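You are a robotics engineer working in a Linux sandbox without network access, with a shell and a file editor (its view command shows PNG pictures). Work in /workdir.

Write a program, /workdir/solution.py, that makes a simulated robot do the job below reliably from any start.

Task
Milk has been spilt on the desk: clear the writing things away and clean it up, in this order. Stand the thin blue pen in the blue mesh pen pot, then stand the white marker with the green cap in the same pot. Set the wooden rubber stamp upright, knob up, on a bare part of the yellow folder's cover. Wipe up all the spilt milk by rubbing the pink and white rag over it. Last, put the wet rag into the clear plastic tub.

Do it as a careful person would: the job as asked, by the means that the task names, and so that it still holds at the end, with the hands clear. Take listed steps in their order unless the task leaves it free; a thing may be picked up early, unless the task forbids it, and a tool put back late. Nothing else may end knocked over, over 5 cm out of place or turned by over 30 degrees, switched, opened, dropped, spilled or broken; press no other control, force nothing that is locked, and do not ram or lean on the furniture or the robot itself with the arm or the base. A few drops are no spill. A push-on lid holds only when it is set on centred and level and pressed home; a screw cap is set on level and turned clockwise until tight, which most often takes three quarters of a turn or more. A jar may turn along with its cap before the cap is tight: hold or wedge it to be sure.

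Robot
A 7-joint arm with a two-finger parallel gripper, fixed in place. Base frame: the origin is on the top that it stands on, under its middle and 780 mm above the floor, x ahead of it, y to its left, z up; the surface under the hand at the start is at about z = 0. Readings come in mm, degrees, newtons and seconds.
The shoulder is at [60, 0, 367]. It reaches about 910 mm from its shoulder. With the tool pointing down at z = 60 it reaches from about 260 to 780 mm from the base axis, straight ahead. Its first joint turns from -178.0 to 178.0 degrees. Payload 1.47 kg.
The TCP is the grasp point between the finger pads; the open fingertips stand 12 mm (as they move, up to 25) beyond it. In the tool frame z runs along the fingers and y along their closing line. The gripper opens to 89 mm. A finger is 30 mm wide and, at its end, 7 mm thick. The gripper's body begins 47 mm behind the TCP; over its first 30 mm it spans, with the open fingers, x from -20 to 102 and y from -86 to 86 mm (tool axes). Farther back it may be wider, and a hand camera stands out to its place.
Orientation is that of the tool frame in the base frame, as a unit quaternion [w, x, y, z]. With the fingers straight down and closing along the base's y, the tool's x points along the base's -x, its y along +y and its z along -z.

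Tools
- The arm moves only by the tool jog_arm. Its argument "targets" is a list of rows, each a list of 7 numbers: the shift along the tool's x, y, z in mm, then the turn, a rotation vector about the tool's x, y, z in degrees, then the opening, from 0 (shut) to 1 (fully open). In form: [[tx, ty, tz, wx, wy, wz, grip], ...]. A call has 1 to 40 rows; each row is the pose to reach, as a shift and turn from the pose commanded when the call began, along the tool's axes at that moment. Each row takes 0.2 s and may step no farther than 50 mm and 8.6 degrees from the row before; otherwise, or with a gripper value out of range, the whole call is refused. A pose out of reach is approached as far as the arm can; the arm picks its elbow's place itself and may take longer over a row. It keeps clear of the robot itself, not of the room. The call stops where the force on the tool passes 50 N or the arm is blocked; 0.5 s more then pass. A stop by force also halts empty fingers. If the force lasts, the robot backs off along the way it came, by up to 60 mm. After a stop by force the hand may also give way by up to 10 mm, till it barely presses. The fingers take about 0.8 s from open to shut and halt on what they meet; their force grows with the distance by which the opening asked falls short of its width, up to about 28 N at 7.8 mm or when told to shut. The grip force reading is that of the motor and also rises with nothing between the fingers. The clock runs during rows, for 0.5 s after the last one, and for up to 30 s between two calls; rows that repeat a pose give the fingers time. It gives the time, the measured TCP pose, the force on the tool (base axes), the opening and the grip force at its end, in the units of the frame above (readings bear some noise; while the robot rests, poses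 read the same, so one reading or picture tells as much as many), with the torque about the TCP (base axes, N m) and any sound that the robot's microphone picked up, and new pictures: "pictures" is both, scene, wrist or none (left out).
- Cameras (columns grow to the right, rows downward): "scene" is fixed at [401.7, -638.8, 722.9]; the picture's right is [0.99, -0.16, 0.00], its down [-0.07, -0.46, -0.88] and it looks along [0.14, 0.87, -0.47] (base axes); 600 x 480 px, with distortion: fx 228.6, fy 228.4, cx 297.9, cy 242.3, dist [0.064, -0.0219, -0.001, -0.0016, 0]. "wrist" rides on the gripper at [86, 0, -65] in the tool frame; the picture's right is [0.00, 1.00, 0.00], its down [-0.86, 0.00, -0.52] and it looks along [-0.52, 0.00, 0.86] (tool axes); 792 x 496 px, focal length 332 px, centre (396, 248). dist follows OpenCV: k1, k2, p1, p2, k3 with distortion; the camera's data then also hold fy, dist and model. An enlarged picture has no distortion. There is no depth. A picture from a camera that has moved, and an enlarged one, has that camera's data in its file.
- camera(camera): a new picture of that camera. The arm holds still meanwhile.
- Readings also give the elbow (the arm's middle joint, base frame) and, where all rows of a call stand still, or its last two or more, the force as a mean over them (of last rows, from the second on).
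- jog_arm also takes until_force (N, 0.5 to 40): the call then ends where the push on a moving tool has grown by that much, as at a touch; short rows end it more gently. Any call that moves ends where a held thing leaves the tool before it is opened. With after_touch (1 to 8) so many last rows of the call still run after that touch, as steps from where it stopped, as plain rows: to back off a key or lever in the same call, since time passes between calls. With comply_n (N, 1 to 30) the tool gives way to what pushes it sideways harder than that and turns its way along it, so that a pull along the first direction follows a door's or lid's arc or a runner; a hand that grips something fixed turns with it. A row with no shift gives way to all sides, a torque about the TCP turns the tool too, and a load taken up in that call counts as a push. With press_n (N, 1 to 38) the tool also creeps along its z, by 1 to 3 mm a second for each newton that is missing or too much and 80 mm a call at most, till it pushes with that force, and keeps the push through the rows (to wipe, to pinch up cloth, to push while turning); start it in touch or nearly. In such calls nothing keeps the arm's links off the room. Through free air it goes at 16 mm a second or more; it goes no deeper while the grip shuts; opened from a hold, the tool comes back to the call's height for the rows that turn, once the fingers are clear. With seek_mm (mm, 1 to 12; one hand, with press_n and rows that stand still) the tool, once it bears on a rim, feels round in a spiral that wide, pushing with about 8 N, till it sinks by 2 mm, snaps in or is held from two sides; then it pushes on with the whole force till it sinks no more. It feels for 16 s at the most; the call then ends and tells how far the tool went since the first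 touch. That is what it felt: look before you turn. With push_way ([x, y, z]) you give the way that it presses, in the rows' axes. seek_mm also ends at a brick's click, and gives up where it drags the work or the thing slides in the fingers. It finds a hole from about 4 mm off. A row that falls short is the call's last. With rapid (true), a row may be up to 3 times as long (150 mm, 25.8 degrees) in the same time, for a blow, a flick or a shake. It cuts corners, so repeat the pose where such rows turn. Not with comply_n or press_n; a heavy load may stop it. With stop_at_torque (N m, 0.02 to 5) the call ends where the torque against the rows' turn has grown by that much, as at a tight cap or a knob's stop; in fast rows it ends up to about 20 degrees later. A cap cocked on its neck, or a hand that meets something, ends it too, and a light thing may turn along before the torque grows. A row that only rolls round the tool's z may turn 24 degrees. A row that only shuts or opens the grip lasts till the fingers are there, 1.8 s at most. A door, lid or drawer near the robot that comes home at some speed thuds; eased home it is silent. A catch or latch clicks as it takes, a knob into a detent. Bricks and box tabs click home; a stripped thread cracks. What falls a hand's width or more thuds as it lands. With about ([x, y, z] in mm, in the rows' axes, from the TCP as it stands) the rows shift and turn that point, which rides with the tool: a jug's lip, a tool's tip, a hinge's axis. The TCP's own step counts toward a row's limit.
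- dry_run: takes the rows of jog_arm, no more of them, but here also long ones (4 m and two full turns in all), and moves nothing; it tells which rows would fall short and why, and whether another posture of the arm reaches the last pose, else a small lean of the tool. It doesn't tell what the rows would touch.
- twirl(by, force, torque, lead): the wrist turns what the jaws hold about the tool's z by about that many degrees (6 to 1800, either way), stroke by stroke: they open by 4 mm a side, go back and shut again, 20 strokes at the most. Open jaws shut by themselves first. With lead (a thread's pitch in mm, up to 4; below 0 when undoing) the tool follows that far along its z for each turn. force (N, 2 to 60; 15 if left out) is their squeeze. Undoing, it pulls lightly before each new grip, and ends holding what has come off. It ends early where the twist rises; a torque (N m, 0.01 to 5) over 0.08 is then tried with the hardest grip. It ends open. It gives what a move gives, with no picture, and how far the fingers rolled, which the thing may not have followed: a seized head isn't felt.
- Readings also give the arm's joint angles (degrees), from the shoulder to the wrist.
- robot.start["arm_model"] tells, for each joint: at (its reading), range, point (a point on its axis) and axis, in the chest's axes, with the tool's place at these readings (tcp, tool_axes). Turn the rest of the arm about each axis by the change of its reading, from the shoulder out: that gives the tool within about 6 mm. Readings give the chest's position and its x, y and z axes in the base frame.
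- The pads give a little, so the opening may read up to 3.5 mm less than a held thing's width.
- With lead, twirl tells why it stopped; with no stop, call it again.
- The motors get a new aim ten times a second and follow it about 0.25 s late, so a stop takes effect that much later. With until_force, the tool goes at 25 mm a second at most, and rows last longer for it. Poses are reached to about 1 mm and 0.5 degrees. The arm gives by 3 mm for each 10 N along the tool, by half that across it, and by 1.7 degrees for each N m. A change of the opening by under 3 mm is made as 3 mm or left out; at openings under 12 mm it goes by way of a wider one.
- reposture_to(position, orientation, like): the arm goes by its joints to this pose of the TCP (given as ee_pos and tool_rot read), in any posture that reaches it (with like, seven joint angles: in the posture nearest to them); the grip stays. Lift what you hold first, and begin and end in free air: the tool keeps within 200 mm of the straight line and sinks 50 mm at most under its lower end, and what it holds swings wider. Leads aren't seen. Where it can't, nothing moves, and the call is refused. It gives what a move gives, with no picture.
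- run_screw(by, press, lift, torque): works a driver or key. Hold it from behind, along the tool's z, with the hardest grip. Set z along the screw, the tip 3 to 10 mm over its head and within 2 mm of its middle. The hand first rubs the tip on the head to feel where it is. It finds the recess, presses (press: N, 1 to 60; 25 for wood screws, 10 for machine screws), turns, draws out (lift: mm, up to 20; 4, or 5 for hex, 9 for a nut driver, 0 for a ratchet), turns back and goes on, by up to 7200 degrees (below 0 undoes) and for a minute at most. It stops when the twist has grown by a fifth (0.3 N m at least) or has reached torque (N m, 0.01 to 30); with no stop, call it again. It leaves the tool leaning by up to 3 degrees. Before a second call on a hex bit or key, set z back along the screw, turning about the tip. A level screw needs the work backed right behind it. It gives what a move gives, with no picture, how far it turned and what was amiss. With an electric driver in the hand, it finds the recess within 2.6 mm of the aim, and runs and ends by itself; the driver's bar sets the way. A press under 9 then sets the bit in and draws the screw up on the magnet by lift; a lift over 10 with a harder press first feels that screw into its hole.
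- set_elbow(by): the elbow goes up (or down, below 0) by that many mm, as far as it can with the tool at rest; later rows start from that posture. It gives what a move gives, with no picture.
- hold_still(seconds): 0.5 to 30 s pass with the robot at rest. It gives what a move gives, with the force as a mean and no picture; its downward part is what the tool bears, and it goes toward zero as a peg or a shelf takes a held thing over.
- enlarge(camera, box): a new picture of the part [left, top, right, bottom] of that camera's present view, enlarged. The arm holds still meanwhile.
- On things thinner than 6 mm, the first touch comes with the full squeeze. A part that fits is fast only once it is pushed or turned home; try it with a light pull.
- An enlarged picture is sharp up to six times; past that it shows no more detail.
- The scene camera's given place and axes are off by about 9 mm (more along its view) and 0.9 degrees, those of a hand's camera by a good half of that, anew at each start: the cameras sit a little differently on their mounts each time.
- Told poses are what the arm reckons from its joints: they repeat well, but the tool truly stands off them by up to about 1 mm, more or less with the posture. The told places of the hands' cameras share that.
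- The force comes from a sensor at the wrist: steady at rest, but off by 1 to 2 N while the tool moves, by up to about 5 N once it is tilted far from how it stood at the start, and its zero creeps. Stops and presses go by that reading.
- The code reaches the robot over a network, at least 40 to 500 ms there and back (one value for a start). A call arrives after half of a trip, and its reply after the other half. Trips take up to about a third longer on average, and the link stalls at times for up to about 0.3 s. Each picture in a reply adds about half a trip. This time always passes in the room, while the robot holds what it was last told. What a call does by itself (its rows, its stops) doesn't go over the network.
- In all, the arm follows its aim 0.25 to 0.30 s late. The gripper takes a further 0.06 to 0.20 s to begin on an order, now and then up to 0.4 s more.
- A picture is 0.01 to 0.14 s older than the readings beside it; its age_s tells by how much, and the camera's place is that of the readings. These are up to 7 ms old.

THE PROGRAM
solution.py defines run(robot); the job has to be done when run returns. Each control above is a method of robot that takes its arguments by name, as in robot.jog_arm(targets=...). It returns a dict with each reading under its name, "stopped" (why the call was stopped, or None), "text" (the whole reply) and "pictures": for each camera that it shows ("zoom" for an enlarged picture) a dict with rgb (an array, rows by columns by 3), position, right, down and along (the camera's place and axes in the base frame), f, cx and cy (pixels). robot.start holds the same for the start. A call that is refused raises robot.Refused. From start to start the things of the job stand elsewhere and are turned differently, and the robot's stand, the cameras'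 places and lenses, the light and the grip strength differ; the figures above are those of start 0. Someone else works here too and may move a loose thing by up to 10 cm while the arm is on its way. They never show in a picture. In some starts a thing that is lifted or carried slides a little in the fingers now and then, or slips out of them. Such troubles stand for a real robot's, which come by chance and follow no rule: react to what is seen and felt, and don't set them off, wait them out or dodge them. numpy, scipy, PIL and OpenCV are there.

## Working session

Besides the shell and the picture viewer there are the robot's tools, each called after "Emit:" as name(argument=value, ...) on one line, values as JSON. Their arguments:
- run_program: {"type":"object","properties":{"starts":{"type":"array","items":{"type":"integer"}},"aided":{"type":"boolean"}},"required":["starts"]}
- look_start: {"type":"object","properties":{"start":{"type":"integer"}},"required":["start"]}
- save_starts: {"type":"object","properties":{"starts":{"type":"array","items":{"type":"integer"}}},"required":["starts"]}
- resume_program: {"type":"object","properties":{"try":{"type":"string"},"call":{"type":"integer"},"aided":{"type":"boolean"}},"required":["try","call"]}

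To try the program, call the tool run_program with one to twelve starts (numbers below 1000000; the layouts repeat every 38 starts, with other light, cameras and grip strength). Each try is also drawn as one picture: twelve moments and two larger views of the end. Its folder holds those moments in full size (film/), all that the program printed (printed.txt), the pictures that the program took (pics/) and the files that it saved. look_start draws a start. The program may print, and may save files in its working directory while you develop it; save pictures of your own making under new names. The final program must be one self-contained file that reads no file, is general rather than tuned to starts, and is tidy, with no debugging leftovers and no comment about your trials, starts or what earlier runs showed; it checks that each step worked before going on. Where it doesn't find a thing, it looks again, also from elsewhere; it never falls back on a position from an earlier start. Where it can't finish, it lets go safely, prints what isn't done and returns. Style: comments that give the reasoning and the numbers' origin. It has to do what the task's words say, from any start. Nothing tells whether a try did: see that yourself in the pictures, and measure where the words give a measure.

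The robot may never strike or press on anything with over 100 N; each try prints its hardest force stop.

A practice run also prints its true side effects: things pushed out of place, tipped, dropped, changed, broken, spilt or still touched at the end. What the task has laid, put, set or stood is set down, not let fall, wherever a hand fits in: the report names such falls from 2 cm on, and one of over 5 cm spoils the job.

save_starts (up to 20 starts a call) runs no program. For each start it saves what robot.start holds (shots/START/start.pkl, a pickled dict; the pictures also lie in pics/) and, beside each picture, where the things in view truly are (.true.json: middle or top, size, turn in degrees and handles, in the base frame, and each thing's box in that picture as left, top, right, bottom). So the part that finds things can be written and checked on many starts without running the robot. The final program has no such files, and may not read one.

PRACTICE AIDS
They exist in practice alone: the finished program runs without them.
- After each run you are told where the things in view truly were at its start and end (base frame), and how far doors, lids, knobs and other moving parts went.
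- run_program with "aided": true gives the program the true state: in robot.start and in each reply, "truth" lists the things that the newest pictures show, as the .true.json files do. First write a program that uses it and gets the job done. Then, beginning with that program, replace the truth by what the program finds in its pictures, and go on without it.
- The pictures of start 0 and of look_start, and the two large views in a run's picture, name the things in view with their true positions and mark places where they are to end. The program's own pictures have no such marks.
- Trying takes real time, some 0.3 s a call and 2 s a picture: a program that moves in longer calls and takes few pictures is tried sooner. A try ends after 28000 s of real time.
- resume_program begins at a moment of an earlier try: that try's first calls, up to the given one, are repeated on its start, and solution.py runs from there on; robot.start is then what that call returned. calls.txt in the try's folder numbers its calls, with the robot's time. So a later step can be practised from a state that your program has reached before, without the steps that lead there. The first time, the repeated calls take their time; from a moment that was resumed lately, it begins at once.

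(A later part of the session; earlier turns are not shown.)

```bash
cd /workdir && cp bak/solution_v3.py solution.py && md5sum solution.py && cat runs/036_start304/printed.txt && wc -l runs/036_start304/log.txt && tail -60 runs/036_start304/log.txt | cut -c1-220
```

```text
1a7228dfc1e7015747814a3e7b7352eb  solution.py
Trying again: STAGED stamp over tub
Trying again: the stamp is nowhere to be seen
Trying again: the stamp can't be reached
Trying again: the stamp is nowhere to be seen
Trying again: the stamp is nowhere to be seen
Trying again: the stamp can't be reached
Trying again: the stamp can't be reached
Trying again: the stamp can't be reached
The steps: stamp tub [False]
354 runs/036_start304/log.txt
  206 camera 
      fit stamp 3v 0.49 at [476.4  40.7  15.5] z[-0.9, -0.43, 0.0] err [-0.6 -0.3 -4.5] 0.7s
      fit stamp 9v 0.49 at [476.4  40.3  15.5] z[-0.9, -0.43, 0.0] err [-0.6 -0.7 -4.5] 1.5s
  207 t282 repostu   [471.1  43.7 229.1] F[-0.1 -0.4  0.6] w88.8  
  208 camera 
  209 t284 repostu   [501.7 148.  212.4] F[-0.2 -0.3  0.8] w88.8  
  210 camera 
  211 t286 repostu   [552.9  66.2 229.6] F[ 0.1 -0.6  0.8] w88.8  
  212 camera 
      fit stamp 3v 0.51 at [476.8  41.5  15.5] z[-0.91, -0.42, 0.0] err [-0.2  0.5 -4.5] 0.7s
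      milk [800.9  48.1   0. ] 11956 rag [861.6 216.8   0. ] 18456
== take stamp 
== choose_grip stamp 
Trying again: the stamp can't be reached
== recover 
  213 t288 jog_arm 1  [552.9  66.3 229.6] F[ 0.  -0.3  0.8] w88.8  
== survey 
  214 t290 repostu   [499.4 175.2 461.6] F[ 0.2 -0.5  0.7] w88.8  
  215 camera 
  216 t292 repostu   [640.1 142.2 328.4] F[ 0.1 -0.5  0.8] w88.8  
  217 camera 
  218 enlarge 
  219 t297 repostu   [ 607.1 -130.3  295.5] F[ 0.1 -0.3  0.7] w88.8  
  220 camera 
  221 t301 repostu   [470.6 102.1 311.9] F[-0.3 -0.2  0.4] w88.8  
  222 camera 
  223 enlarge 
  224 t303 repostu   [407.9 -69.7 332.4] F[ 0.  -0.2  0.4] w88.8  
  225 camera 
  226 t306 repostu   [360.8  91.7 333.4] F[ 0.1 -0.4  0.8] w88.8  
  227 camera 
  228 enlarge 
      fit pot 6v 0.74 at [549.4 -92.5  49. ] z[0.0, 0.0, 1.0] err [-0.6 -1.5  0. ] 0.2s
      fit tub 6v 0.51 at [503.5  76.   30. ] z[0.0, 0.0, 1.0] err [-1.5 -1.  -0. ] 0.3s
      fit pen 6v 0.84 at [ 765.7 -103.     4.8] z[-0.89, -0.45, 0.0] err [ 0.7 -4.  -0.2] 0.2s
      fit marker 6v 0.83 at [674.9  67.8   9. ] z[0.57, -0.82, 0.0] err [-2.1 -2.2  0. ] 0.4s
      fit stamp 6v 0.48 at [476.3  40.   15.5] z[-0.9, -0.43, 0.0] err [-0.7 -1.  -4.5] 1.5s
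  229 t312 repostu   [532.   45.3 232.4] F[ 0.2 -0.2  0.7] w88.8  
  230 camera 
  231 t314 repostu   [494.8 124.5 222. ] F[ 0.  -0.5  0.7] w88.8  
  232 camera 
  233 t316 repostu   [470.6  44.2 229.6] F[-0.1 -0.5  0.6] w88.8  
  234 camera 
      fit stamp 3v 0.50 at [475.2  40.6  15.5] z[-0.91, -0.41, 0.0] err [-1.8 -0.4 -4.5] 0.7s
      fit stamp 9v 0.49 at [476.3  40.1  15.5] z[-0.9, -0.43, 0.0] err [-0.7 -0.9 -4.5] 1.4s
  235 t320 repostu   [470.6  44.4 229.5] F[-0.2 -0.3  0.7] w88.8  
  236 camera 
  237 t322 repostu   [501.9 147.4 212. ] F[-0.3 -0.5  0.7] w88.8  
  238 camera 
  239 t324 repostu   [552.5  66.8 229.4] F[ 0.1 -0.6  0.6] w88.8  
  240 camera 
      fit stamp 3v 0.50 at [476.6  40.5  15.5] z[-0.9, -0.43, 0.0] err [-0.4 -0.5 -4.5] 0.8s
      milk [800.9  48.1   0. ] 11956 rag [861.5 216.5   0. ] 18531
== take stamp 
== choose_grip stamp 
Trying again: the stamp can't be reached
== recover 
  241 t326 jog_arm 1  [553.1  66.1 229.5] F[-0.2 -0.4  0.7] w88.8  
The steps: stamp tub [False]
cpu 58.802559718000005
```

View /workdir/runs/036_start304/film.png

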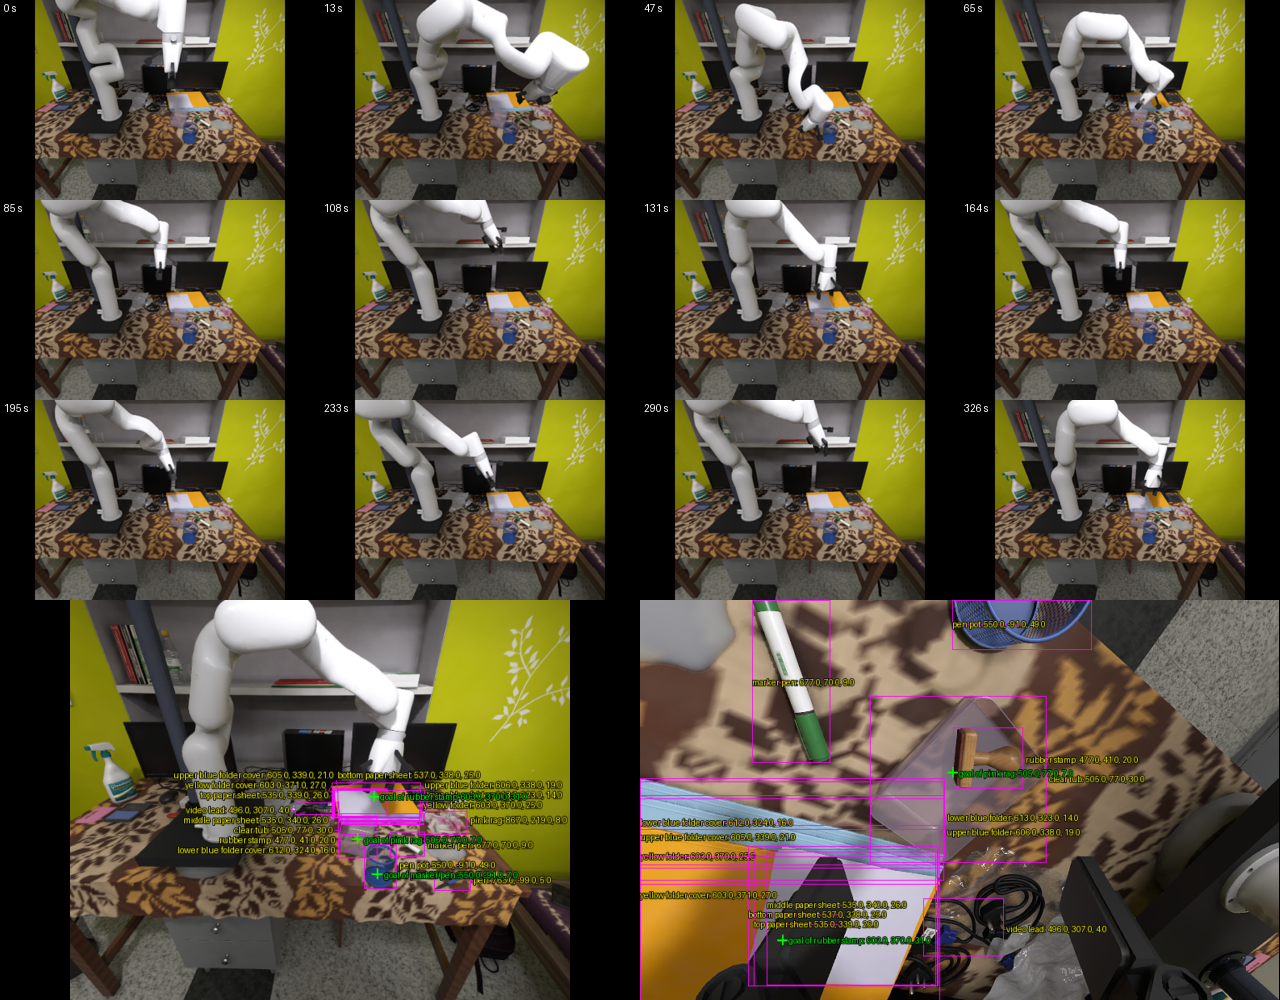

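```bash
cd /workdir && wc -l src/*.py && cat src/p6_plan.py
```

```text
   407 src/p1_geometry.py
   221 src/p2_arm.py
   244 src/p3_view.py
   307 src/p4_find.py
   302 src/p5_scene.py
   264 src/p6_plan.py
   218 src/p7_eyes.py
   338 src/p8_job.py
    65 src/p9_run.py
  2366 total


# ----------------------------------------------------------------------------------
# Candidate poses. Each function gives tool poses with their costs; the arm's reach is
# weighed afterwards. Called again after a fresh look, it lists them in the same order.
# All places to put something down are asked for alike: (scene, thing, grip, opening).
# ----------------------------------------------------------------------------------

Candidates = namedtuple("Candidates", "poses cost")
Plan = namedtuple("Plan", "cost index pose joints")
HOVER = 55.0      # the hand comes down to a grip from this far above it
WIPING_ROOM = 11.0      # kept between other things and the wiping arm,
BUNCH = 22.0            # or the bunched rag of this radius round the tips


def plans(scene, candidates, rise, near, swing=170):
    """The candidates that the arm can come straight down to from `rise` above, best first.

    What has once barred the hand's way may not show in the pictures. So poses cost more as
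    far as they are like a barred one: within a pot's width, and from the same side.
    """
    poses, costs = candidates
    for barred in scene.barred:
        costs = costs + 6 * ramp(length(poses.pos - barred.pos), 80, 20) \
            * ramp(angle_between(poses.rot[:, :, 2], barred.rot[:, 2]), 90, 20)
    options = rank(costs, [shifted(poses, rise * UP), poses], scene.solids(), near, swing)
    return [Plan(cost, index, pick(poses, index), joints) for cost, index, joints in options]


def with_clearance(poses, cost, solids, opening, wanted=14.0):
    """Adds the cost of the hand's clearance, for the poses that aren't ruled out already."""
    cost, open_ = cost.astype(float), np.isfinite(cost)
    cost[open_] += tightness(hand_gap(solids, pick(poses, open_), opening), wanted)
    return Candidates(poses, cost)


def with_room_to_shut(poses, cost, solids, opening):
    """The same for a grip, where nothing else may come between the fingers either."""
    swept = np.vstack([finger_spheres(width) for width in np.arange(0.0, opening, 10)])
    cost = np.where(gap_at(solids, poses, swept) < 0, np.inf, cost)
    return with_clearance(poses, cost, solids, opening)


def leaning(azimuth, tilt):
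    """Directions that lean from straight down toward the azimuth."""
    tilt = np.radians(tilt)[:, None]
    return np.sin(tilt) * heading(azimuth) - np.cos(tilt) * UP


def viewpoints(eyes, target, tops):
    """Tool poses with the camera at the eyes, on the target, and the picture's top as given."""
    aim = unit(target - eyes)
    rot = frame(aim, np.cross(aim, tops)) @ frame(CAMERA_AIM, np.array([0, 1.0, 0])).T
    return Pose(eyes - rot @ CAMERA_PLACE, rot)


def grips(scene, thing, opening):
    """Grips across a thing's axis, with the fingers slanting toward the end that is to go down."""
    pose, ground = scene.poses[thing], scene.ground(thing)
    axis = pose.rot[:, 2]
    hold, slant, roll, flip = combinations(range(len(thing.holds)), thing.slants,
                                           np.arange(0.0, 360, 5), [1, -1])
    place, cost = np.array(thing.holds, float)[hold].T
    point, down = pose.pos + np.outer(place, axis), -np.outer(np.sign(place), axis)
    across = turn(axis, roll) @ unit(np.cross(UP, axis) + [0, 1e-3, 0])
    inward = np.cross(across, down)
    angle = np.radians(slant)[:, None]
    rot = frame(np.cos(angle) * down + np.sin(angle) * inward, flip[:, None] * across)

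    # A thin thing is taken with the pads' lower corners, a thick one with their middles.
    shut = 2 * thing.radius
    on_pad = np.outer(-np.clip(rot[:, 2, 0] / 0.4, -1, 1), [max(15 - thing.radius, 0), 0, 0]) \
        + [0, 0, fingertip(shut) - min(12, 1.6 * thing.radius)]
    pos = point - apply(rot, on_pad)
    sunk = ground - pos[:, 2] + np.maximum(tip_drop(rot, opening), tip_drop(rot, shut))
    pos -= inward * (np.maximum(sunk, 0) / np.maximum(-inward[:, 2], 0.2))[:, None]
    # How far the pads reach past the axis: with too little, the thing is squeezed out.
    corners = pos[:, None] + tip_corners(shut) @ rot.mT
    bite = dot(corners - point[:, None], inward[:, None]).max((1, 2))

    cost = cost + ((slant - thing.best_slant) / 25) ** 2 + tightness(bite, 4.6, 1.2)
    cost[(rot[:, 2, 2] > -0.3) | (np.abs(across[:, 2]) > 0.45)] = np.inf
    beneath = [FOLDER] if ground > 6 else []
    return with_room_to_shut(Pose(pos, rot), cost, scene.solids(thing, *beneath), opening)


def put_downs(scene, thing, grip, goals, cost, rise, opening):
    """Tool poses that lower a held thing straight down to the goals without touching anything."""
    solids = scene.solids(thing, FOLDER)
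    clearance = np.min([gap_at(solids, shifted(goals, share * rise * UP), thing.spheres)
                        for share in (0, 0.2, 0.4, 0.6, 0.8)], 0)
    poses = compose(goals, invert(grip))
    cost = np.where(poses.rot[:, 2, 2] < 0.1, cost + tightness(clearance, 16, -3), np.inf)
    return with_clearance(poses, cost, scene.solids(thing), opening)


def into_pot(scene, stick, grip, opening):
    """The stick's free end goes to the pot's floor; it leans a little toward where it may rest."""
    offsets = np.vstack([[0, 0, 0], 11 * circle(8), 21 * circle(12)])
    foot, azimuth, tilt, spin = combinations(range(len(offsets)), np.arange(0.0, 360, 45),
                                             [5.0, 12.0, 19.0], np.arange(0.0, 360, 20))
    upward = -leaning(azimuth + 180, tilt)
    free_end = math.copysign(1, grip.rot[:, 2] @ (grip.pos - [0, 0, fingertip(0)]))
    goals = Pose(scene.poses[POT].pos + offsets[foot] + POT.floor * UP + stick.half * upward,
                 frame(-free_end * upward, heading(spin)))
    # Leaning on the near rim, it leaves room for the next; its head should not overhang the spill.
    to_milk = unit(scene.chart.points[scene.milk].mean(0) - scene.poses[POT].pos)
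    cost = 0.08 * np.abs(11 - dot(offsets[foot], heading(azimuth))[:, 0]) \
        + 0.7 * np.maximum(heading(azimuth) @ to_milk, 0)
    return put_downs(scene, stick, grip, goals, cost, stick.rise, opening)


def aside(scene, thing, grip, opening):
    """A thing lies or stands on the freest part of the desk, with both fingers equally low."""
    spots, room = scene.free_spots(scene.milk)
    spots = spots[np.argsort(-room)[:24:4]]
    if thing is STAMP:
        goals = spread(spots, yaws(30))
    else:
        lying = yaws(30)[:, None] @ turn([0, 1, 0], 90.0) @ yaws(15)
        goals = spread(spots + thing.radius * UP, lying.reshape(-1, 3, 3))
    tools = goals.rot @ grip.rot.T
    cost = 10 * np.abs(tools[:, 2, 1]) + 3 * (1 + tools[:, 2, 2])
    return put_downs(scene, thing, grip, goals, cost, thing.rise, opening)


def onto_cover(scene, stamp, grip, opening):
    """The stamp stands square on the sloping cover, well within the bare part at any turn.

    The low end is preferred: it rests on the desk, while the high end rests on the keyboard.
    """
    spots = scene.on_cover(scene.chart.points[::5, ::5].reshape(-1, 3))
    margin = scene.bare_room(spots) - length(stamp.half[:2])
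    spots, margin = spots[margin > 8], margin[margin > 8]
    goals = spread(spots, scene.poses[FOLDER].rot @ yaws(20))
    cost = np.repeat(tightness(margin, 28) + spots[:, 2] - spots[:, 2].min(), 18)
    return put_downs(scene, stamp, grip, goals, cost, stamp.rise, opening)


def upright_hands(toward, tilts):
    """Orientations with a level closing line, leaning any way; and a cost for leaning much."""
    azimuth, tilt, flip = combinations(toward + np.arange(0.0, 360, 20), tilts, [1, -1])
    return frame(leaning(azimuth, tilt), flip[:, None] * heading(azimuth + 90)), (tilt / 35) ** 2


def at_tips(points, rots):
    """Tool poses whose shut fingertips are at the points, the lowest corner at their height."""
    pos = points - fingertip(0) * level(rots[..., 2])
    return Pose(pos + tip_drop(rots, 0.0)[..., None] * UP, np.broadcast_to(rots, pos.shape + (3,)))


def pinches(scene, opening):
    """Pinches near the rag's middle, so that it hangs short. The tips stay 2 mm off the desk."""
    middle = scene.chart.points[scene.rag].mean(0)
    spots = middle + np.vstack([[0, 0, 0], 15 * circle(6), 30 * circle(8)])
    rots, tilting = upright_hands(bearing(middle), [5.0, 20.0, 30.0, 40.0, 50.0])
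    spot, rot = combinations(range(len(spots)), range(len(rots)))
    depth = lookup(scene.chart.depth(scene.rag).astype(np.float32), scene.chart.cell(spots))
    cost = (length(spots - middle)[spot] / 18) ** 2 + tightness(depth, 25, 8)[spot] + tilting[rot]
    poses = at_tips(spots[spot] + 2 * UP, rots[rot])
    return with_room_to_shut(poses, cost, scene.solids(), opening)


def zigzag(points, angle):
    """Strokes at the angle that cover the points. They lie 22 mm apart: a finger is 30 wide."""
    axes = turn(UP, angle)
    along, across = (points @ axes)[:, :2].T
    path = []
    for number, y in enumerate(np.linspace(across.min() + 5, across.max() - 5,
                                           2 + int(np.ptp(across) / 22))):
        xs = along[np.abs(across - y) < 11]
        if len(xs):
            stroke = np.linspace(xs.min(), xs.max(), 2 + int(np.ptp(xs) / 22))[::(-1) ** number]
            path += [(x, y, 0) for x in stroke]
    return np.array(path) @ axes.T


def broom(points, pivot, closing):
    """Tool poses with the shut tips just over the points, and the fingers pointing from a pivot."""
    return at_tips(points + 2 * UP, frame(points - pivot, closing))


class Sweep:
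    """A way to hold the hand for wiping, and the posture at the hub, from which all is checked."""

    def __init__(self, scene, hub, pivot, closing, joints):
        self.scene, self.hub, self.joints = scene, hub, joints
        self.poses = functools.partial(broom, pivot=pivot, closing=closing)

    def safe(self, ways):
        """For ways out from the hub: whether hand and arm get to each step, and their postures."""
        solids, postures = self.scene.solids(), tracked(self.joints, ways)
        tips = ways.pos + fingertip(0) * ways.rot[..., 2]
        clearance = np.min([hand_gap(solids, ways, 0.0), link_gap(solids, postures, ways, 35),
                            gap(solids, tips[..., None, :], BUNCH)], 0)
        return np.minimum.accumulate(clearance) >= WIPING_ROOM, postures

    def outward(self, points):
        return self.hub + (points - self.hub) * np.linspace(0, 1, 16)[:, None, None]

    def drawn_in(self, points):
        """The points, moved toward the hub as far as it takes to be safe."""
        ways = self.outward(points)
        steps = np.maximum(self.safe(self.poses(ways))[0].sum(0) - 1, 0)
        return ways[steps, np.arange(len(steps))]

    def strokes(self, area, angle):
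        """A zigzag over the area that begins and ends at the hub."""
        return np.vstack([self.hub, self.drawn_in(zigzag(area, angle)), self.hub])

    def landing(self, wet):
        """A dry spot where the rag comes down, to be rubbed into the milk and not laid on it.

        Gives that spot and the posture over it, or None.
        """
        spots, room = self.scene.free_spots(wet)
        cost = tightness(room, 75) + length(spots - self.hub) / 100
        spots = spots[np.argsort(cost)[:150]]
        glide = self.poses(self.outward(spots))
        lift = glide.pos[-1] + np.linspace(0, RAG.rise, 8)[:, None, None] * UP
        safe, postures = self.safe(Pose(np.vstack([glide.pos, lift]),
                                        np.vstack([glide.rot, glide.rot[[-1] * 8]])))
        first = safe[-1].argmax()
        return (spots[first], postures[-1, first]) if safe[-1, first] else None


def best_sweep(scene, area, wet, near):
    """The sweep that gets nearest to all points of the area and has a landing; or None.

    The fingers point away from a pivot 380 mm behind their tips, like a broom. So they lean
    outward only where the reach asks for it, and the low wrist hardly moves past the pot.
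    """
    spots, room = scene.free_spots(None)      # the hub is a roomy spot near the area's middle
    hub = spots[np.argmin(length(spots - area.mean(0)) + 4 * np.maximum(55 - room, 0))]
    azimuth, tilt, closing = combinations(np.arange(0.0, 360, 20), [6.0, 14.0, 22.0, 30.0, 38.0],
                                          np.arange(0.0, 360, 30))
    pivots, closings = hub - 380 * leaning(azimuth, tilt), heading(closing)
    samples = area[np.random.default_rng(0).permutation(len(area))[:24]]
    stations = broom(np.vstack([hub, samples])[:, None], pivots, closings)
    crowding = tightness(hand_gap(scene.solids(), stations, 0.0), 2 * WIPING_ROOM, WIPING_ROOM)
    cost = crowding[0] + np.minimum(crowding, 40).mean(0) + (tilt / 35) ** 2
    options = rank(cost, list(map(Pose, *stations)), scene.solids(), near,
                   forfeit=40, shortlist=100)[:40]
    sweeps = [Sweep(scene, hub, pivots[i], closings[i], joints) for _, i, joints in options]
    # The ranking lets the elbow swing freely; followed out from the hub, the arm may fall short.
    short = [option.cost + 0.5 * length(sweep.drawn_in(samples) - samples).mean()
             for option, sweep in zip(options, sweeps)]
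    return next((sweeps[i] for i in np.argsort(short) if sweeps[i].landing(wet)), None)


def into_tub(scene, rag, grip, opening):
    """The tips end 30 mm over the tub's floor, on the folded rag, which is widest along their x."""
    tub = scene.poses[TUB]
    rots, cost = upright_hands(bearing(tub.rot[:, 0]), [1.0, 12.0, 24.0, 36.0])
    cost = cost + 8 * (rots[:, :, 1] @ tub.rot[:, 0]) ** 2
    return with_clearance(at_tips(tub.pos + 30 * UP, rots), cost, scene.solids(), opening, 8)


def rag_aside(scene, rag, grip, opening):
    """The same over the freest part of the desk."""
    spots, room = scene.free_spots(scene.milk)
    rots, cost = upright_hands(0.0, [1.0, 12.0, 24.0, 36.0])
    poses = at_tips(spots[room.argmax()] + 30 * UP, rots)
    return with_clearance(poses, cost, scene.solids(), opening)
```

```bash
cd /workdir && sed -n 1,330p src/p8*.py
```

```text
# ----------------------------------------------------------------------------------
# The job
# ----------------------------------------------------------------------------------

class Job:
    def __init__(self, robot):
        self.robot, self.arm = robot, Arm(robot)
        self.eyes = Eyes(robot, self.arm)
        self.stale = True       # whether the desk has to be surveyed before going on
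        self.held = None        # the thing in the fingers, and its pose in tool axes
        self.grip = None
        self.missed = {}        # where each thing has last been missed
        self.rubbed = np.False_     # where the rag has been over the desk both ways
        self.rubs, self.wiped = 0, False

    @property
    def scene(self):
        return self.eyes.scene

    def review(self, point, with_hand=True):
        """Glances for whatever has been moved meanwhile, and returns the views.

        The fixed camera often shows what the fingers hide. If a survey has put a thing that
        seemed gone back at the same place, the survey is believed from then on.
        """
        scene, close = self.scene, [self.eyes.snap()] if with_hand else []
        fixed = self.eyes.watched(point)
        for thing, pose in list(scene.poses.items()):
            believed = thing in self.missed and length(self.missed[thing] - pose.pos) < 4
            if believed or thing in scene.lost or not scene.has_moved(thing, close, fixed):
                continue
            if not (thing is POT and scene.follow_pot(close + fixed, fixed)):
                self.missed[thing] = pose.pos
                raise Trouble(f"the {thing.name} is no longer where it was")
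        return close + fixed

    def need(self, *things):
        for thing in things:
            if thing in self.scene.lost:
                raise Trouble(f"the {thing.name} is nowhere to be seen")
        if self.scene.milk is None:
            raise Trouble("no spilt milk is to be seen")

    def barred(self, pose, words):
        """Notes a pose that the hand has failed to get to, and gives the trouble to raise."""
        self.scene.barred.append(pose)
        return Trouble(words)

    # Holding

    def hold(self, thing, grip):
        """Notes what is held. Shutting has drawn its axis into the plane between the pads."""
        axis = grip.rot[:, 2] * [1, 0, 1]
        self.held, self.grip = thing, Pose(grip.pos * [1, 0, 1], frame(axis, grip.rot[:, 1]))
        self.arm.load = carried(self.grip, thing.spheres)

    def still_holds(self):
        """The pads give up to 3.5 mm, and a clip or a slanting hold adds a few."""
        return self.held.radius < self.arm.width < 2 * self.held.radius + 14

    def check_held(self):
        if not self.still_holds():
            raise Trouble(f"the {self.held.name} isn't in the fingers")

    def let_go(self, opening):
        self.arm.set_jaws(opening)
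        self.held, self.arm.load, self.arm.limp = None, NO_LOAD, False

    def measure_grip(self, views):
        """Sees whether the held thing has swung about the closing line, or slid in the pads."""
        thing, tool, grip = self.held, self.arm.pose, self.grip
        if thing is RAG:
            return
        views = [view.showing_load() for view in views]
        self.scene.prepare(thing, views)
        axis = grip.rot[:, 2]
        place = ((fingertip(0) - 8) * UP - grip.pos) @ axis
        pinched = grip.pos + place * axis

        def doubt(poses):
            """One view lacks depth: the axis stays between the pads, small changes are likelier."""
            local = compose(invert(tool), poses)
            seen_from_thing = apply(local.rot.mT, pinched - local.pos)
            change = np.abs(seen_from_thing[:, 2] - place) + angle_between(local.rot[..., 2], axis)
            return 0.004 * change + 0.005 * length(level(seen_from_thing)) ** 2

        reach = 24 if thing is STAMP else 60
        swing, along = combinations(np.arange(-66.0, 67, 2), np.arange(-reach, reach + 1, 4))
        turns = turn([0, 1, 0], swing)
        starts = Pose(pinched + apply(turns, np.outer(along - place, axis)), turns @ grip.rot)
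        found = fit(thing, compose(tool, starts), views,
                    freedoms([[2], [0.7], [2]] * tool.rot.T, [2 * tool.rot[:, 1]]), doubt=doubt)
        # It has to beat the unchanged grip clearly, given the cameras' remaining error of 2 mm.
        now, errors = compose(tool, grip), np.stack(combinations(*[[-2, 0, 2]] * 3), -1)
        unchanged = score(thing, spread(now.pos + errors, now.rot[None]), views).max()
        if found.score > max(unchanged + 0.13, thing.sure - 0.15):
            self.hold(thing, compose(invert(tool), found.pose))

    # Pen, marker and stamp

    def choose_grip(self, thing, destination):
        """The grip that is best for both taking the thing and putting it down; and its opening.

        From a tight spot it may first have to be laid aside, by whatever grip there is room for.
        """
        scene, choices = self.scene, []
        for margin, cost in ((22, 0.0), (13, 1.5)):
            opening = 2 * thing.radius + margin
            options = plans(scene, grips(scene, thing, opening), HOVER, self.arm.joints)
            for plan in options[:3]:
                grip = compose(invert(plan.pose), scene.poses[thing])
                for put_down, detour in ((destination, 0), (aside, 20)):
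                    ends = plans(scene, put_down(scene, thing, grip, opening), thing.rise,
                                 plan.joints, 90)
                    if ends:
                        choices.append((cost + detour + plan.cost + 0.5 * ends[0].cost,
                                        plan, opening))
                        break
            if choices and min(choice[0] for choice in choices) < 5:
                break
        if not choices:
            raise Trouble(f"the {thing.name} can't be reached")
        return min(choices, key=lambda choice: choice[0])[1:]

    def still_good(self, plan, candidates):
        """The plan's pose as a fresh look has it; None if that is blocked now or far off."""
        if plan.index >= len(candidates.cost):
            return None
        pose = pick(candidates.poses, plan.index)
        same = length(pose.pos - plan.pose.pos) < 20 and np.trace(pose.rot.T @ plan.pose.rot) > 2.93
        return pose if same and candidates.cost[plan.index] < plan.cost + 3 else None

    def check_way(self, thing, pose, opening):
        """Looks whether the hand still fits at a grip, and gives the views."""
        views = self.review(pose.pos)
        if hand_gap(self.scene.solids(thing, FOLDER), pose, opening) < 0:
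            raise Trouble(f"something has come into the way of the {thing.name}")
        return views

    def reach_for(self, thing, plan, opening):
        """Brings the hand to just over a grip, and gives the views of its last look.

        Something may be put in the way at any time. So the hand first stops above all loose
        things (the pen stands 145 mm high in the pot), looks, and feels its way down from there.
        Close beside its stand the robot won't come straight down, so there it keeps farther out.
        """
        arm, pose = self.arm, plan.pose
        if gap(STAND, pose.pos[None], 0) < 45:
            plan = plan._replace(pose=shifted(pose, 20 * unit(level(pose.pos))))
        arm.set_jaws(opening)
        if not arm.come_over(plan, HOVER, 185, self.scene.solids()):
            raise self.barred(pose, f"there is no way to the {thing.name}")
        self.check_way(thing, pose, opening)
        arm.go(shifted(plan.pose, HOVER * UP), until_force=5)
        return self.check_way(thing, pose, opening)

    def take(self, thing, destination):
        arm, scene = self.arm, self.scene
        plan, opening = self.choose_grip(thing, destination)
        pose = plan.pose
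        self.reach_for(thing, plan, opening)
        lies_low = pose.pos[2] - tip_drop(pose.rot, opening) < scene.ground(thing) + 1.5
        if arm.touch_down(pose, 3 if lies_low else 0) > 5:
            raise self.barred(pose, f"the fingers met something over the {thing.name}")
        arm.set_jaws(0)
        scene.earlier.pop(thing, None)
        self.hold(thing, compose(invert(arm.pose), scene.poses.pop(thing)))
        self.check_held()
        gripped = arm.pose
        arm.go(*arm.way_up(HOVER), speed=90)
        self.check_held()
        try:
            views = self.review(arm.pose.pos)
        except Trouble:      # what is out of its place may be caught in the fingers as well
            arm.touch_down(gripped, 0)
            self.release(None, opening, HOVER)
            raise
        self.measure_grip(views)

    def bring_over(self, destination, target, opening):
        """Carries the held thing over its place, and gives the pose to sink to."""
        arm, scene, thing = self.arm, self.scene, self.held
        for _ in range(4):
            options = plans(scene, destination(scene, thing, self.grip, opening), thing.rise,
                            arm.joints, 90)
            if not options:
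                if target is not None:      # to be taken up again by another grip
                    self.set_aside()
                raise Trouble(f"the {thing.name} can't be put down as it was held")
            plan = self.eyes.in_plain_view(options, thing.rise)
            if not arm.carry(plan, thing.rise, scene.solids()):
                raise self.barred(plan.pose, f"there is no way to carry the {thing.name}")
            self.check_held()
            self.measure_grip(self.review(plan.pose.pos))
            pose = self.still_good(plan, destination(scene, thing, self.grip, opening))
            if pose is not None:
                arm.go(shifted(pose, thing.rise * UP))
                return pose
        raise Trouble(f"the {thing.name} doesn't come to rest over its place")

    def release(self, target, opening, rise):
        """Lets go and draws back, once the fixed camera shows that the target is still there."""
        arm, scene = self.arm, self.scene
        self.check_held()
        if target is not None:      # the hand's camera is too close now to make it out
            aimed_at = scene.poses[target].pos
            self.review(aimed_at, with_hand=False)
            if length(scene.poses[target].pos - aimed_at) > 15:
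                raise Trouble(f"the {target.name} has moved away")
        if self.held is not RAG:
            scene.poses[self.held] = compose(arm.pose, self.grip)
        self.let_go(opening)
        arm.go(shifted(arm.pose, rise * UP), speed=65)
        arm.set_jaws(FULL_OPENING)

    def put(self, destination, target=None):
        opening = 2 * self.held.radius + 20
        pose = self.bring_over(destination, target, opening)
        if not self.arm.set_down(pose):
            raise self.barred(pose, f"the {self.held.name} doesn't touch down where it should")
        self.release(target, opening, 70)

    def place(self, thing, destination, target, arrived):
        """Takes a thing to its place, unless it is there already, and looks whether it stays."""
        scene = self.scene
        if self.held is None:
            if arrived(thing):
                return
            self.take(thing, destination)
        self.put(destination, target)
        views = self.eyes.look_at(at_height(scene.poses[thing].pos, 60))
        seen = [each for each in RIGID
                if each in (target, thing) and views and scene.search(each, views)]
        if thing not in seen or not arrived(thing):
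            raise Trouble(f"the {thing.name} isn't seen where it belongs")

    def stand_pen(self):
        self.need(PEN, POT)
        self.place(PEN, into_pot, POT, self.scene.in_pot)

    def stand_marker(self):
        self.need(MARKER, POT)
        self.place(MARKER, into_pot, POT, self.scene.in_pot)

    def set_stamp(self):
        self.need(STAMP)
        self.place(STAMP, onto_cover, FOLDER, self.scene.on_bare_cover)

    # Rag and milk

    def check_rag(self, views):
        if self.scene.rag_has_moved(views):
            raise Trouble("the rag is no longer where it was")

    def pinch_rag(self):
        """Gathers a fold between the fingers and lifts the rag until it hangs free."""
        arm, scene, opening = self.arm, self.scene, 70.0
        if scene.rag is None:
            raise Trouble("the rag is nowhere to be seen")
        options = plans(scene, pinches(scene, opening), HOVER, arm.joints)
        if not options:
            raise Trouble("the rag can't be reached")
        pose = options[0].pose
        self.check_rag(self.reach_for(RAG, options[0], opening))
        arm.follow(pose, until_force=12)
        self.check_rag(self.review(pose.pos))
        arm.set_jaws(0)
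        self.held, arm.load, arm.limp = RAG, RAG.spheres, True
        self.check_held()
        arm.go(shifted(arm.pose, RAG.rise * UP), speed=90)
        self.check_held()

    def lay_rag(self, destination, target=None):
        """Lowers the hanging rag slowly, so that it folds up under the fingers."""
        pose = self.bring_over(destination, target, 40.0)
        self.arm.go(shifted(pose, 60 * UP), speed=50)
        self.arm.follow(pose, until_force=6)
        self.release(target, 40.0, 110)

    def rub(self, wet):
        """Lands the rag beside the wet and rubs two zigzags that cross; tells if it found a way."""
        arm, scene, chart = self.arm, self.scene, self.scene.chart
        if self.held is None:
            self.pinch_rag()
        area = chart.points[chart.grown(wet, 10)]
        sweep = best_sweep(scene, area, wet, arm.joints)
        if sweep is None:
            return False
        landing, joints = sweep.landing(wet)
        if not arm.travel(joints, scene.solids()):
            raise Trouble("there is no way to the spill")
        self.check_held()
        self.review(sweep.hub)
        now = sweep.landing(wet)
        if now is None or length(now[0] - landing) > 1:
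            raise Trouble("something has come into the way of the rag")
        arm.go(shifted(sweep.poses(landing), 38 * UP), speed=60)
        arm.touch_down(shifted(sweep.poses(landing), 2 * UP), 3)
        self.rubs, crossed = self.rubs + 1, True
        for angle in bearing(sweep.hub) + np.array([0, 90]):
            self.check_held()
            self.review(sweep.hub)
            path = sweep.strokes(area, angle)
            arm.wipe(sweep.poses(path), scene.solids())
            crossed = crossed & chart.swept(path, 18)      # the rag cleans about 25 mm to each side
        # Whether its fringe has cleaned what the fingers can't get to is left to the eye.
        self.rubbed = self.rubbed | (crossed if (crossed & wet).sum() > 0.2 * wet.sum() else wet)
        arm.go(shifted(arm.pose, RAG.rise * UP), speed=90)
        self.check_held()
        return True

    def wipe_milk(self):
        """A thin film hardly shows: all of the spill is rubbed, and then whatever still shows."""
        self.need()
        scene = self.scene
        while not self.wiped:
            seen = self.eyes.look_for_milk()
            scene.milk = scene.milk | seen
            wet = seen | scene.chart.opened(scene.milk & ~self.rubbed, 3)
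            if wet.any() and self.rubs < 10 and self.rub(wet):
                continue
            if seen.any() or not self.rubs:
                raise Trouble("there is milk that the rag doesn't get to")
            self.wiped = True

    def stow_rag(self):
        self.need(TUB)
        scene = self.scene
```

```bash
cd /workdir && sed -n 330,400p src/p8*.py; cat src/p9_run.py; cat src/p4_find.py
```

```text
        scene = self.scene
        if self.held is None:
            if scene.rag_in_tub(scene.survey):
                return
            self.pinch_rag()
        self.lay_rag(into_tub, TUB)
        views = self.eyes.look_at(scene.poses[TUB].pos + 30 * UP)
        if not (views and scene.search(TUB, views) and scene.rag_in_tub(views)):
            raise Trouble("the rag isn't seen in the tub")

    # Mending what went wrong

    def recover(self):
        """Gets the hand up and clear, with whatever it truly holds, ready for a fresh survey."""
        arm = self.arm
        self.stale = True
        for _ in range(2):      # the load may also slip out on the way up
            if self.held is not None and not self.still_holds():
                self.let_go(max(arm.width + 15, 25))
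            # From 290 mm on, even a pen that hangs by its end clears what stands in the pot.
            rise = (220 if self.held is None else 290) - arm.pose.pos[2]
            if rise > 5:
                arm.follow(*arm.way_up(rise), speed=90)
        if self.held is None:
            arm.set_jaws(FULL_OPENING)

    def persist(self, step, attempts=8):
        """Tries a step until it has been seen to work; tells whether it did.

        A picture that shows too little can upset the arithmetic; that calls for a new look too.
        """
        for _ in range(attempts):
            try:
                if self.stale:
                    self.eyes.survey(self.held)
                    self.stale = False
                step()
                return True
            except (Trouble, self.robot.Refused, ValueError, LookupError, cv2.error) as trouble:
                print(f"Trying again: {trouble}")
                self.recover()
        return False

    def set_aside(self):
        """Empties the hand onto the free desk."""
        if self.held is RAG:
            self.lay_rag(rag_aside)
        elif self.held is not None:
            self.put(aside)

    def give_up(self):
        """Leaves the hand empty and clear. A wet rag is best left in the tub."""
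        if self.held is RAG and self.rubs:
            self.persist(self.stow_rag, 2)
        if self.held is not None:
            self.persist(self.set_aside, 3)


def run(robot):
    job = Job(robot)
    steps = [("stand the pen in the pot", job.stand_pen),
             ("stand the marker in the pot", job.stand_marker),
             ("set the stamp on the folder", job.set_stamp),
             ("wipe up the milk", job.wipe_milk),
             ("put the rag into the tub", job.stow_rag)]
    # The second round begins with a fresh survey, and acts only where something no longer holds.
    for _ in range(2):
        job.stale = True
        for number, (_, step) in enumerate(steps):
            if not job.persist(step):
                job.give_up()
                print("Not done: " + "; ".join(words for words, _ in steps[number:]))
                return
    print("The job is done.")


# ----------------------------------------------------------------------------------
# Finding things. A rigid thing is a set of coloured edges; its pose is the one at which
# the pictures show each colour inside its edge and not outside. Sizes are from pictures.
# ----------------------------------------------------------------------------------

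# A faint edge may have its own colour on both sides; there any step in the picture counts.
Edge = namedtuple("Edge", "colour weight inside outside faint", defaults=[False])
Fit = namedtuple("Fit", "pose score")


def edge(colour, weight, points, outward, depths, faint=False):
    """Pairs of probes astride an outline; mixed depths give both a wide and a sharp optimum."""
    depth = np.resize(np.array(depths, float), points.shape[-2])[:, None]
    return Edge(colour, weight, points - depth * outward, points + depth * outward, faint)


def circle(count):
    return heading(np.arange(count) * 360 / count)


def yaws(step, span=360):
    return turn(UP, np.arange(0.0, span, step))


def oblong(half_x, half_y, count):
    """Points along the straight parts of a rectangle's four sides, and their outward normals."""
    normals = np.repeat(circle(4), count, 0)
    along = np.cross(UP, normals) * np.tile(np.linspace(-0.75, 0.75, count), 4)[:, None]
    return (normals + along) * [half_x, half_y, 0], normals


class Stick:
    """A pen or marker. Its z runs from the end that should stand uppermost to the other one."""
    sure = 0.55                          # the least score that is taken for a sighting
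    slants, best_slant = np.arange(40, 101, 10), 58      # between the fingers and its lower end
    rise = 118.0                         # it comes down from 20 mm over the pot's rim

    def __init__(self, name, half, radius, bands, holds, pot_allowance):
        self.name, self.half, self.radius = name, half, radius
        self.pot_allowance = pot_allowance      # makes up for the contrast that is lost in the pot
        self.bands = bands      # colour, from, to, weight
        # Place along z, and its cost: near an end, for the pot is deep; the middle if need be.
        self.holds = holds + [(place, 15) for place in (-23, -8, 8, 23)]
        self.colour, begin, end, _ = bands[0]
        self.coloured = np.linspace(begin + 20, end - 20, 3)
        self.spheres = np.array([(0, 0, z, radius)
                                 for z in np.linspace(radius - half, half - radius, 15)])

    def ends(self, pose):
        """Both ends, the lower one first."""
        reach = self.half * pose.rot[:, 2] * math.copysign(1, pose.rot[2, 2])
        return pose.pos - reach, pose.pos + reach

    def solid(self, pose):
        return rod(*self.ends(pose), self.radius + 1)

    def edges(self, eye):
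        front = unit(level(eye))[:, None]
        side = np.cross(UP, front)
        for colour, begin, end, weight in self.bands:
            count = max(2, round((end - begin) / 8))
            middle = np.linspace(begin + 3, end - 3, count).repeat(2)[:, None] * UP
            outward = side * np.resize([1, -1], 2 * count)[:, None]
            yield edge(colour, 0.75 * weight, middle + self.radius * outward, outward,
                       [2, 2, 3.5, 3.5])
            ends = np.tile([begin, end], 3)[:, None] * UP + 0.8 * self.radius * front
            yield edge(colour, 0.25 * weight, ends, np.tile([-1, 1], 3)[:, None] * UP,
                       [1.5, 1.5, 3, 3, 6, 6])


class Pot:
    """The mesh is nearly clear; its solid floor and its rim show."""
    name, sure = "pot", 0.42
    radius, height, floor = 40.0, 98.0, 2.0

    def solid(self, pose):
        return wall(lambda p: length(level(p - pose.pos)) - self.radius + 1, self.height)

    def edges(self, eye):
        outward = circle(24)
        yield edge("blue", 0.4, self.radius * outward + self.floor * UP, outward, [3, 6, 12])
        rim = (self.radius - 1) * outward + (self.height - 3) * UP
        across = unit(np.cross(np.cross(UP, outward), eye[:, None] - rim))
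        yield Edge("blue", 0.6, rim, rim + np.resize([5, 7, -6], 24)[:, None] * across)


class Tub:
    """Its long side is its x. The floor shows best; the rim where no wall lies behind it."""
    name, sure = "tub", 0.3
    half, height = np.array([80.0, 55.0]), 60.0

    def beyond_rim(self, pose, points):
        return outside(np.abs((points - pose.pos) @ pose.rot[:, :2]) - self.half)

    def solid(self, pose):
        return wall(lambda p: self.beyond_rim(pose, p) + 2, self.height)

    def edges(self, eye):
        floor, outward = oblong(*(self.half - 6), 8)
        yield edge("lilac", 0.6, floor, outward, [3, 6, 12, 20])
        rim = oblong(*self.half, 8)[0] + self.height * UP
        facing = dot(eye[:, None] - rim, outward - 0.1 * UP) > 0
        yield edge("lilac", 0.4, np.where(facing, floor, rim), outward, [2, 4, 8])


class Folder:
    """The yellow cover, on a sloping stack. Its x is its long side; x and y lead off the robot."""
    name, half = "folder", np.array([175.0, 124.5])

    def solid(self, pose):
        # The blue folders under it stand out by up to 50 mm toward the robot.
        return block(pose.pos + pose.rot @ [3, -25, -28], pose.rot, np.array([182, 150, 30]))


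class Stamp:
    """Its origin is the middle of its sole, its x the sole's long side. It is held by its knob."""
    name, sure = "stamp", 0.5
    half, knob, radius = np.array([31.0, 16.0, 10.5]), 62.0, 15.5
    holds, slants, best_slant, rise = [(knob, 0)], np.arange(0, 71, 10), 30, 40.0
    spheres = np.array([(0, 0, knob, radius)]
                       + [(x, y, 10, 10) for x in (-22, 0, 22) for y in (-7, 7)])

    def solid(self, pose):
        body = block(pose.pos + self.half[2] * pose.rot[:, 2], pose.rot, self.half)
        handle = rod(pose.pos, pose.pos + self.knob * pose.rot[:, 2], self.radius + 1)
        return lambda p: np.minimum(body(p), handle(p))

    def edges(self, eye):
        """On the cloth's orange it shows by a fine outline alone, round a knob without pattern."""
        towards, knob = unit(eye - self.knob * UP), self.knob * UP
        outward = circle(20) @ frame(towards, np.cross(towards, UP + 1e-3)).mT
        yield edge("wood", 0.45, knob + self.radius * outward, outward, [1.3], faint=True)
        yield edge("wood", -0.25, knob + 0.6 * self.radius * outward, outward, [1.3], faint=True)
        yield edge("raised wood", 0.1, knob + self.radius * outward, outward, [3, 7])
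        # The block's outline is made of two of the four rounded edges along each axis.
        axes, signs, shares = combinations(range(3), [1, -1], [-0.7, 0, 0.7])
        along = np.eye(3)[axes]
        outward = signs[:, None] * unit(np.cross(along, eye[:, None]))
        rim = (np.sign(outward) + shares[:, None] * along + UP) * (self.half - 1.6)
        yield edge("wood", 0.25, rim, outward, [1.3], faint=True)
        core = np.vstack([knob + 10 * circle(8), np.outer([25, 35, 45, 53, 61, 70], UP),
                          np.stack(combinations([-24, -10, 10, 24], [-9, 9], 16), -1)])
        yield Edge("raised wood", 0.3, core, None)


class Rag:
    """A pinched fold holds the fingers 3.6 mm apart; the rest hangs 145 mm below their tips."""
    name, radius, rise = "rag", 1.0, 185.0
    spheres = np.array([(0, 0, -80, 45), (0, 0, -125, 45.0)])
    hull = np.vstack([radius * circle(8) + z * UP
                      for radius, z in ((22, 8), (60, -70), (60, -155))])


PEN = Stick("pen", 71, 4.8, [("blue", -62, 20, 0.65), ("dark", 20, 53, 0.35)],
            [(-52, 0), (-45, 0.4), (-36, 1.5), (42, 2.5), (34, 3.5)], 0.13)
MARKER = Stick("marker", 68, 9, [("green", -68, -20, 0.55), ("white", -20, 61, 0.35),
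                                 ("green", 61, 68, 0.1)],
               [(-52, 0), (-45, 0.4), (-37, 1.5), (52, 1), (45, 1.4), (37, 2.5)], 0.27)
POT, TUB, FOLDER, STAMP, RAG = Pot(), Tub(), Folder(), Stamp(), Rag()
RIGID = (POT, TUB, PEN, MARKER, STAMP)      # the pot first: the sticks are also sought in it


def contrast(view, part, inside, outside):
    """How clearly the view shows an edge at each pair of probes, and whether it shows them."""
    colour, seen = lookup(view.colour(part.colour), inside), lookup(view.clear, inside)
    if outside is None:
        return colour, seen
    seen = seen * lookup(view.clear, outside)
    if part.faint:
        step = ramp(length(lookup(view.logs, inside) - lookup(view.logs, outside)), 0.04, 0.2)
        return step * (0.3 + 0.7 * colour), seen
    return colour - lookup(view.colour(part.colour), outside), seen


def probe(thing, poses, views):
    """For each edge: its weight, each probe's contrast summed over views, and how many see it."""
    for parts in zip(*(thing.edges(apply(poses.rot.mT, view.place - poses.pos)) for view in views)):
        total, sight = 0, 0
        for view, part in zip(views, parts):
            values, seen = contrast(view, part, *(
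                None if probes is None else view.pixel(poses.pos[:, None] + probes @ poses.rot.mT)
                for probes in (part.inside, part.outside)))
            total, sight = total + values * seen, sight + seen
        yield parts[0].weight, total, sight


def score(thing, poses, views):
    """For each pose, the mean contrast across the thing's edges: 1 at best, about 0 by chance."""
    # What few of the views show, or only in part, doesn't count in full.
    enough = np.interp(len(views), [1, 2, 7], [0.6, 0.8, 2.5])
    return sum(weight * total.mean(1) / np.maximum(sight.mean(1), enough)
               for weight, total, sight in probe(thing, poses, views))


def share_in_view(thing, poses, view):
    return np.mean([sight.mean(1) for _, _, sight in probe(thing, poses, [view])], 0)


def change_since(thing, poses, view, earlier):
    """The share of a thing's contrast that has changed since earlier views from the same place.

    Only probes count that are in sight both times; 0.15 is added to the whole, for the noise.
    """
    change, whole = 0, 0.15
    for (weight, now, seen), (_, then, sight) in zip(probe(thing, poses, [view]),
                                                     probe(thing, poses, earlier)):
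        then = then / np.maximum(sight, 1)
        change = change + weight * (then * seen - now * np.minimum(sight, 1)).mean(1)
        whole = whole + weight * then.mean(1)
    return np.abs(change) / np.maximum(whole, 0.15)


def freedoms(shifts, turns):
    """The ways in which a fit may move a thing: rows of a shift and a turn, each a first step."""
    return np.array([[*s, 0, 0, 0] for s in shifts] + [[0, 0, 0, *t] for t in turns], float)


SLIDING = freedoms(4 * np.eye(3)[:2], [6 * UP])
FLOATING = freedoms(4 * np.eye(3), 4 * np.eye(3))


def fit(thing, starts, views, ways, keep=8, doubt=lambda poses: 0):
    """Cross-entropy search: a cloud of poses round each good start draws in on its best sixth."""
    def merit(poses):
        return score(thing, poses, views) - doubt(poses)

    poses = pick(starts, np.argsort(-merit(starts))[:keep])
    random, count, size = np.random.default_rng(0), len(poses.pos), 18 * len(ways)
    mean, cloud = np.zeros((count, 1, len(ways))), np.tile(np.eye(len(ways)), (count, 1, 1))

    def moved(steps):
        moves = steps @ ways
        turns = turn(moves[..., 3:], length(moves[..., 3:]))
        return Pose((poses.pos[:, None] + moves[..., :3]).reshape(-1, 3),
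                    (turns @ poses.rot[:, None]).reshape(-1, 3, 3))

    for rounds in range(3 * len(ways)):
        steps = random.normal(size=(len(mean), size, len(ways))) @ np.linalg.cholesky(cloud).mT
        scores = merit(moved(mean + steps)).reshape(-1, size)
        best = np.take_along_axis(steps, np.argsort(-scores)[:, :size // 6, None], 1)
        mean = mean + best.mean(1, keepdims=True)
        cloud = 0.4 * cloud + 0.6 * best.mT @ best / (size // 6)
        if rounds == 3:      # by now the two best clouds have shown themselves
            left = np.argsort(-scores.max(1))[:2]
            poses, mean, cloud = pick(poses, left), mean[left], cloud[left]
    scores = merit(moved(mean))
    return Fit(pick(moved(mean), scores.argmax()), scores.max())


def fit_in_pot(stick, pot, views):
    """The likeliest of all the ways in which a stick can stand in the pot.

    The pen's blue is lost against the pot's, so a stroke of its colour also counts where it is
    darker than both its sides. A view counts as far as it shows the stick from the side.
    """
    disc = (35 - stick.radius) * np.vstack([k / 4 * circle(max(6 * k, 1)) for k in range(5)])
    mouth = np.vstack([disc[:37], (37 - stick.radius) * circle(60)]) + (POT.height - 2) * UP
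    foot, top, sign = combinations(range(len(disc)), range(len(mouth)), [1, -1])
    upward = unit(mouth[top] - disc[foot])
    poses = Pose(pot.pos + disc[foot] + 3 * UP + stick.half * upward,
                 frame(sign[:, None] * upward, np.array([0, 1.0, 0])))
    scores, axes = stick.pot_allowance, poses.rot[:, None, :, 2]
    for colour, begin, end, _ in stick.bands:
        middle = poses.pos[:, None] + np.arange(begin + 4, end, 8.0)[:, None] * axes
        total, sight = 0, 0
        for view in views:
            side, pixels = np.cross(axes, unit(view.place - middle)), view.pixel(middle)
            across = view.pixel(middle + stick.radius * unit(side)) - pixels
            maps = np.dstack([view.colour(colour), view.logs[..., 2]])
            left, right, *inner = (lookup(maps, pixels + radii * across)
                                   for radii in (-1.55, 1.55, -0.5, 0.5))
            share, light = np.moveaxis(np.mean(inner, 0), -1, 0)
            steps = [np.maximum(share - beside[..., 0],
                                share * ramp(beside[..., 1] - light, 0, 0.25))
                     for beside in (left, right)]
            seen = lookup(view.clear, pixels) * ramp(length(side), 0.1, 0.45)
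            total, sight = total + (np.minimum(*steps) * seen).mean(1), sight + seen.mean(1)
        scores = scores + total / np.maximum(sight, 1.3) / len(stick.bands)
    return Fit(pick(poses, scores.argmax()), scores.max())


def overlay(views, colour, points):
    """How far the views that see these points agree that they have the colour."""
    total = sum(view.sample(view.colour(colour), points) for view in views)
    return total / np.maximum(sum(view.sample(view.clear, points) for view in views), 1)


def peaks(chart, values, size, count):
    """The places of the strongest patches of about this size."""
    values = blur(values, size / chart.step / 3)
    rows, columns = np.nonzero((values >= cv2.dilate(values, chart.disc(size))) & (values > 0.05))
    best = np.argsort(-values[rows, columns])[:count]
    return chart.point(columns[best], rows[best])


def patches(mask):
    """The connected parts of a mask, largest first."""
    labels, count = ndimage.label(mask)
    return [labels == i + 1 for i in np.argsort(-np.bincount(labels.ravel())[1:])[:min(count, 12)]]


def spread(points, rots, anchors=0):
    """Poses of all these orientations that bring a place along the thing's z to each point."""
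    point, rot, anchor = combinations(np.arange(len(points)), np.arange(len(rots)), anchors)
    return Pose(points[point] - anchor[:, None] * rots[rot, :, 2], rots[rot])
```

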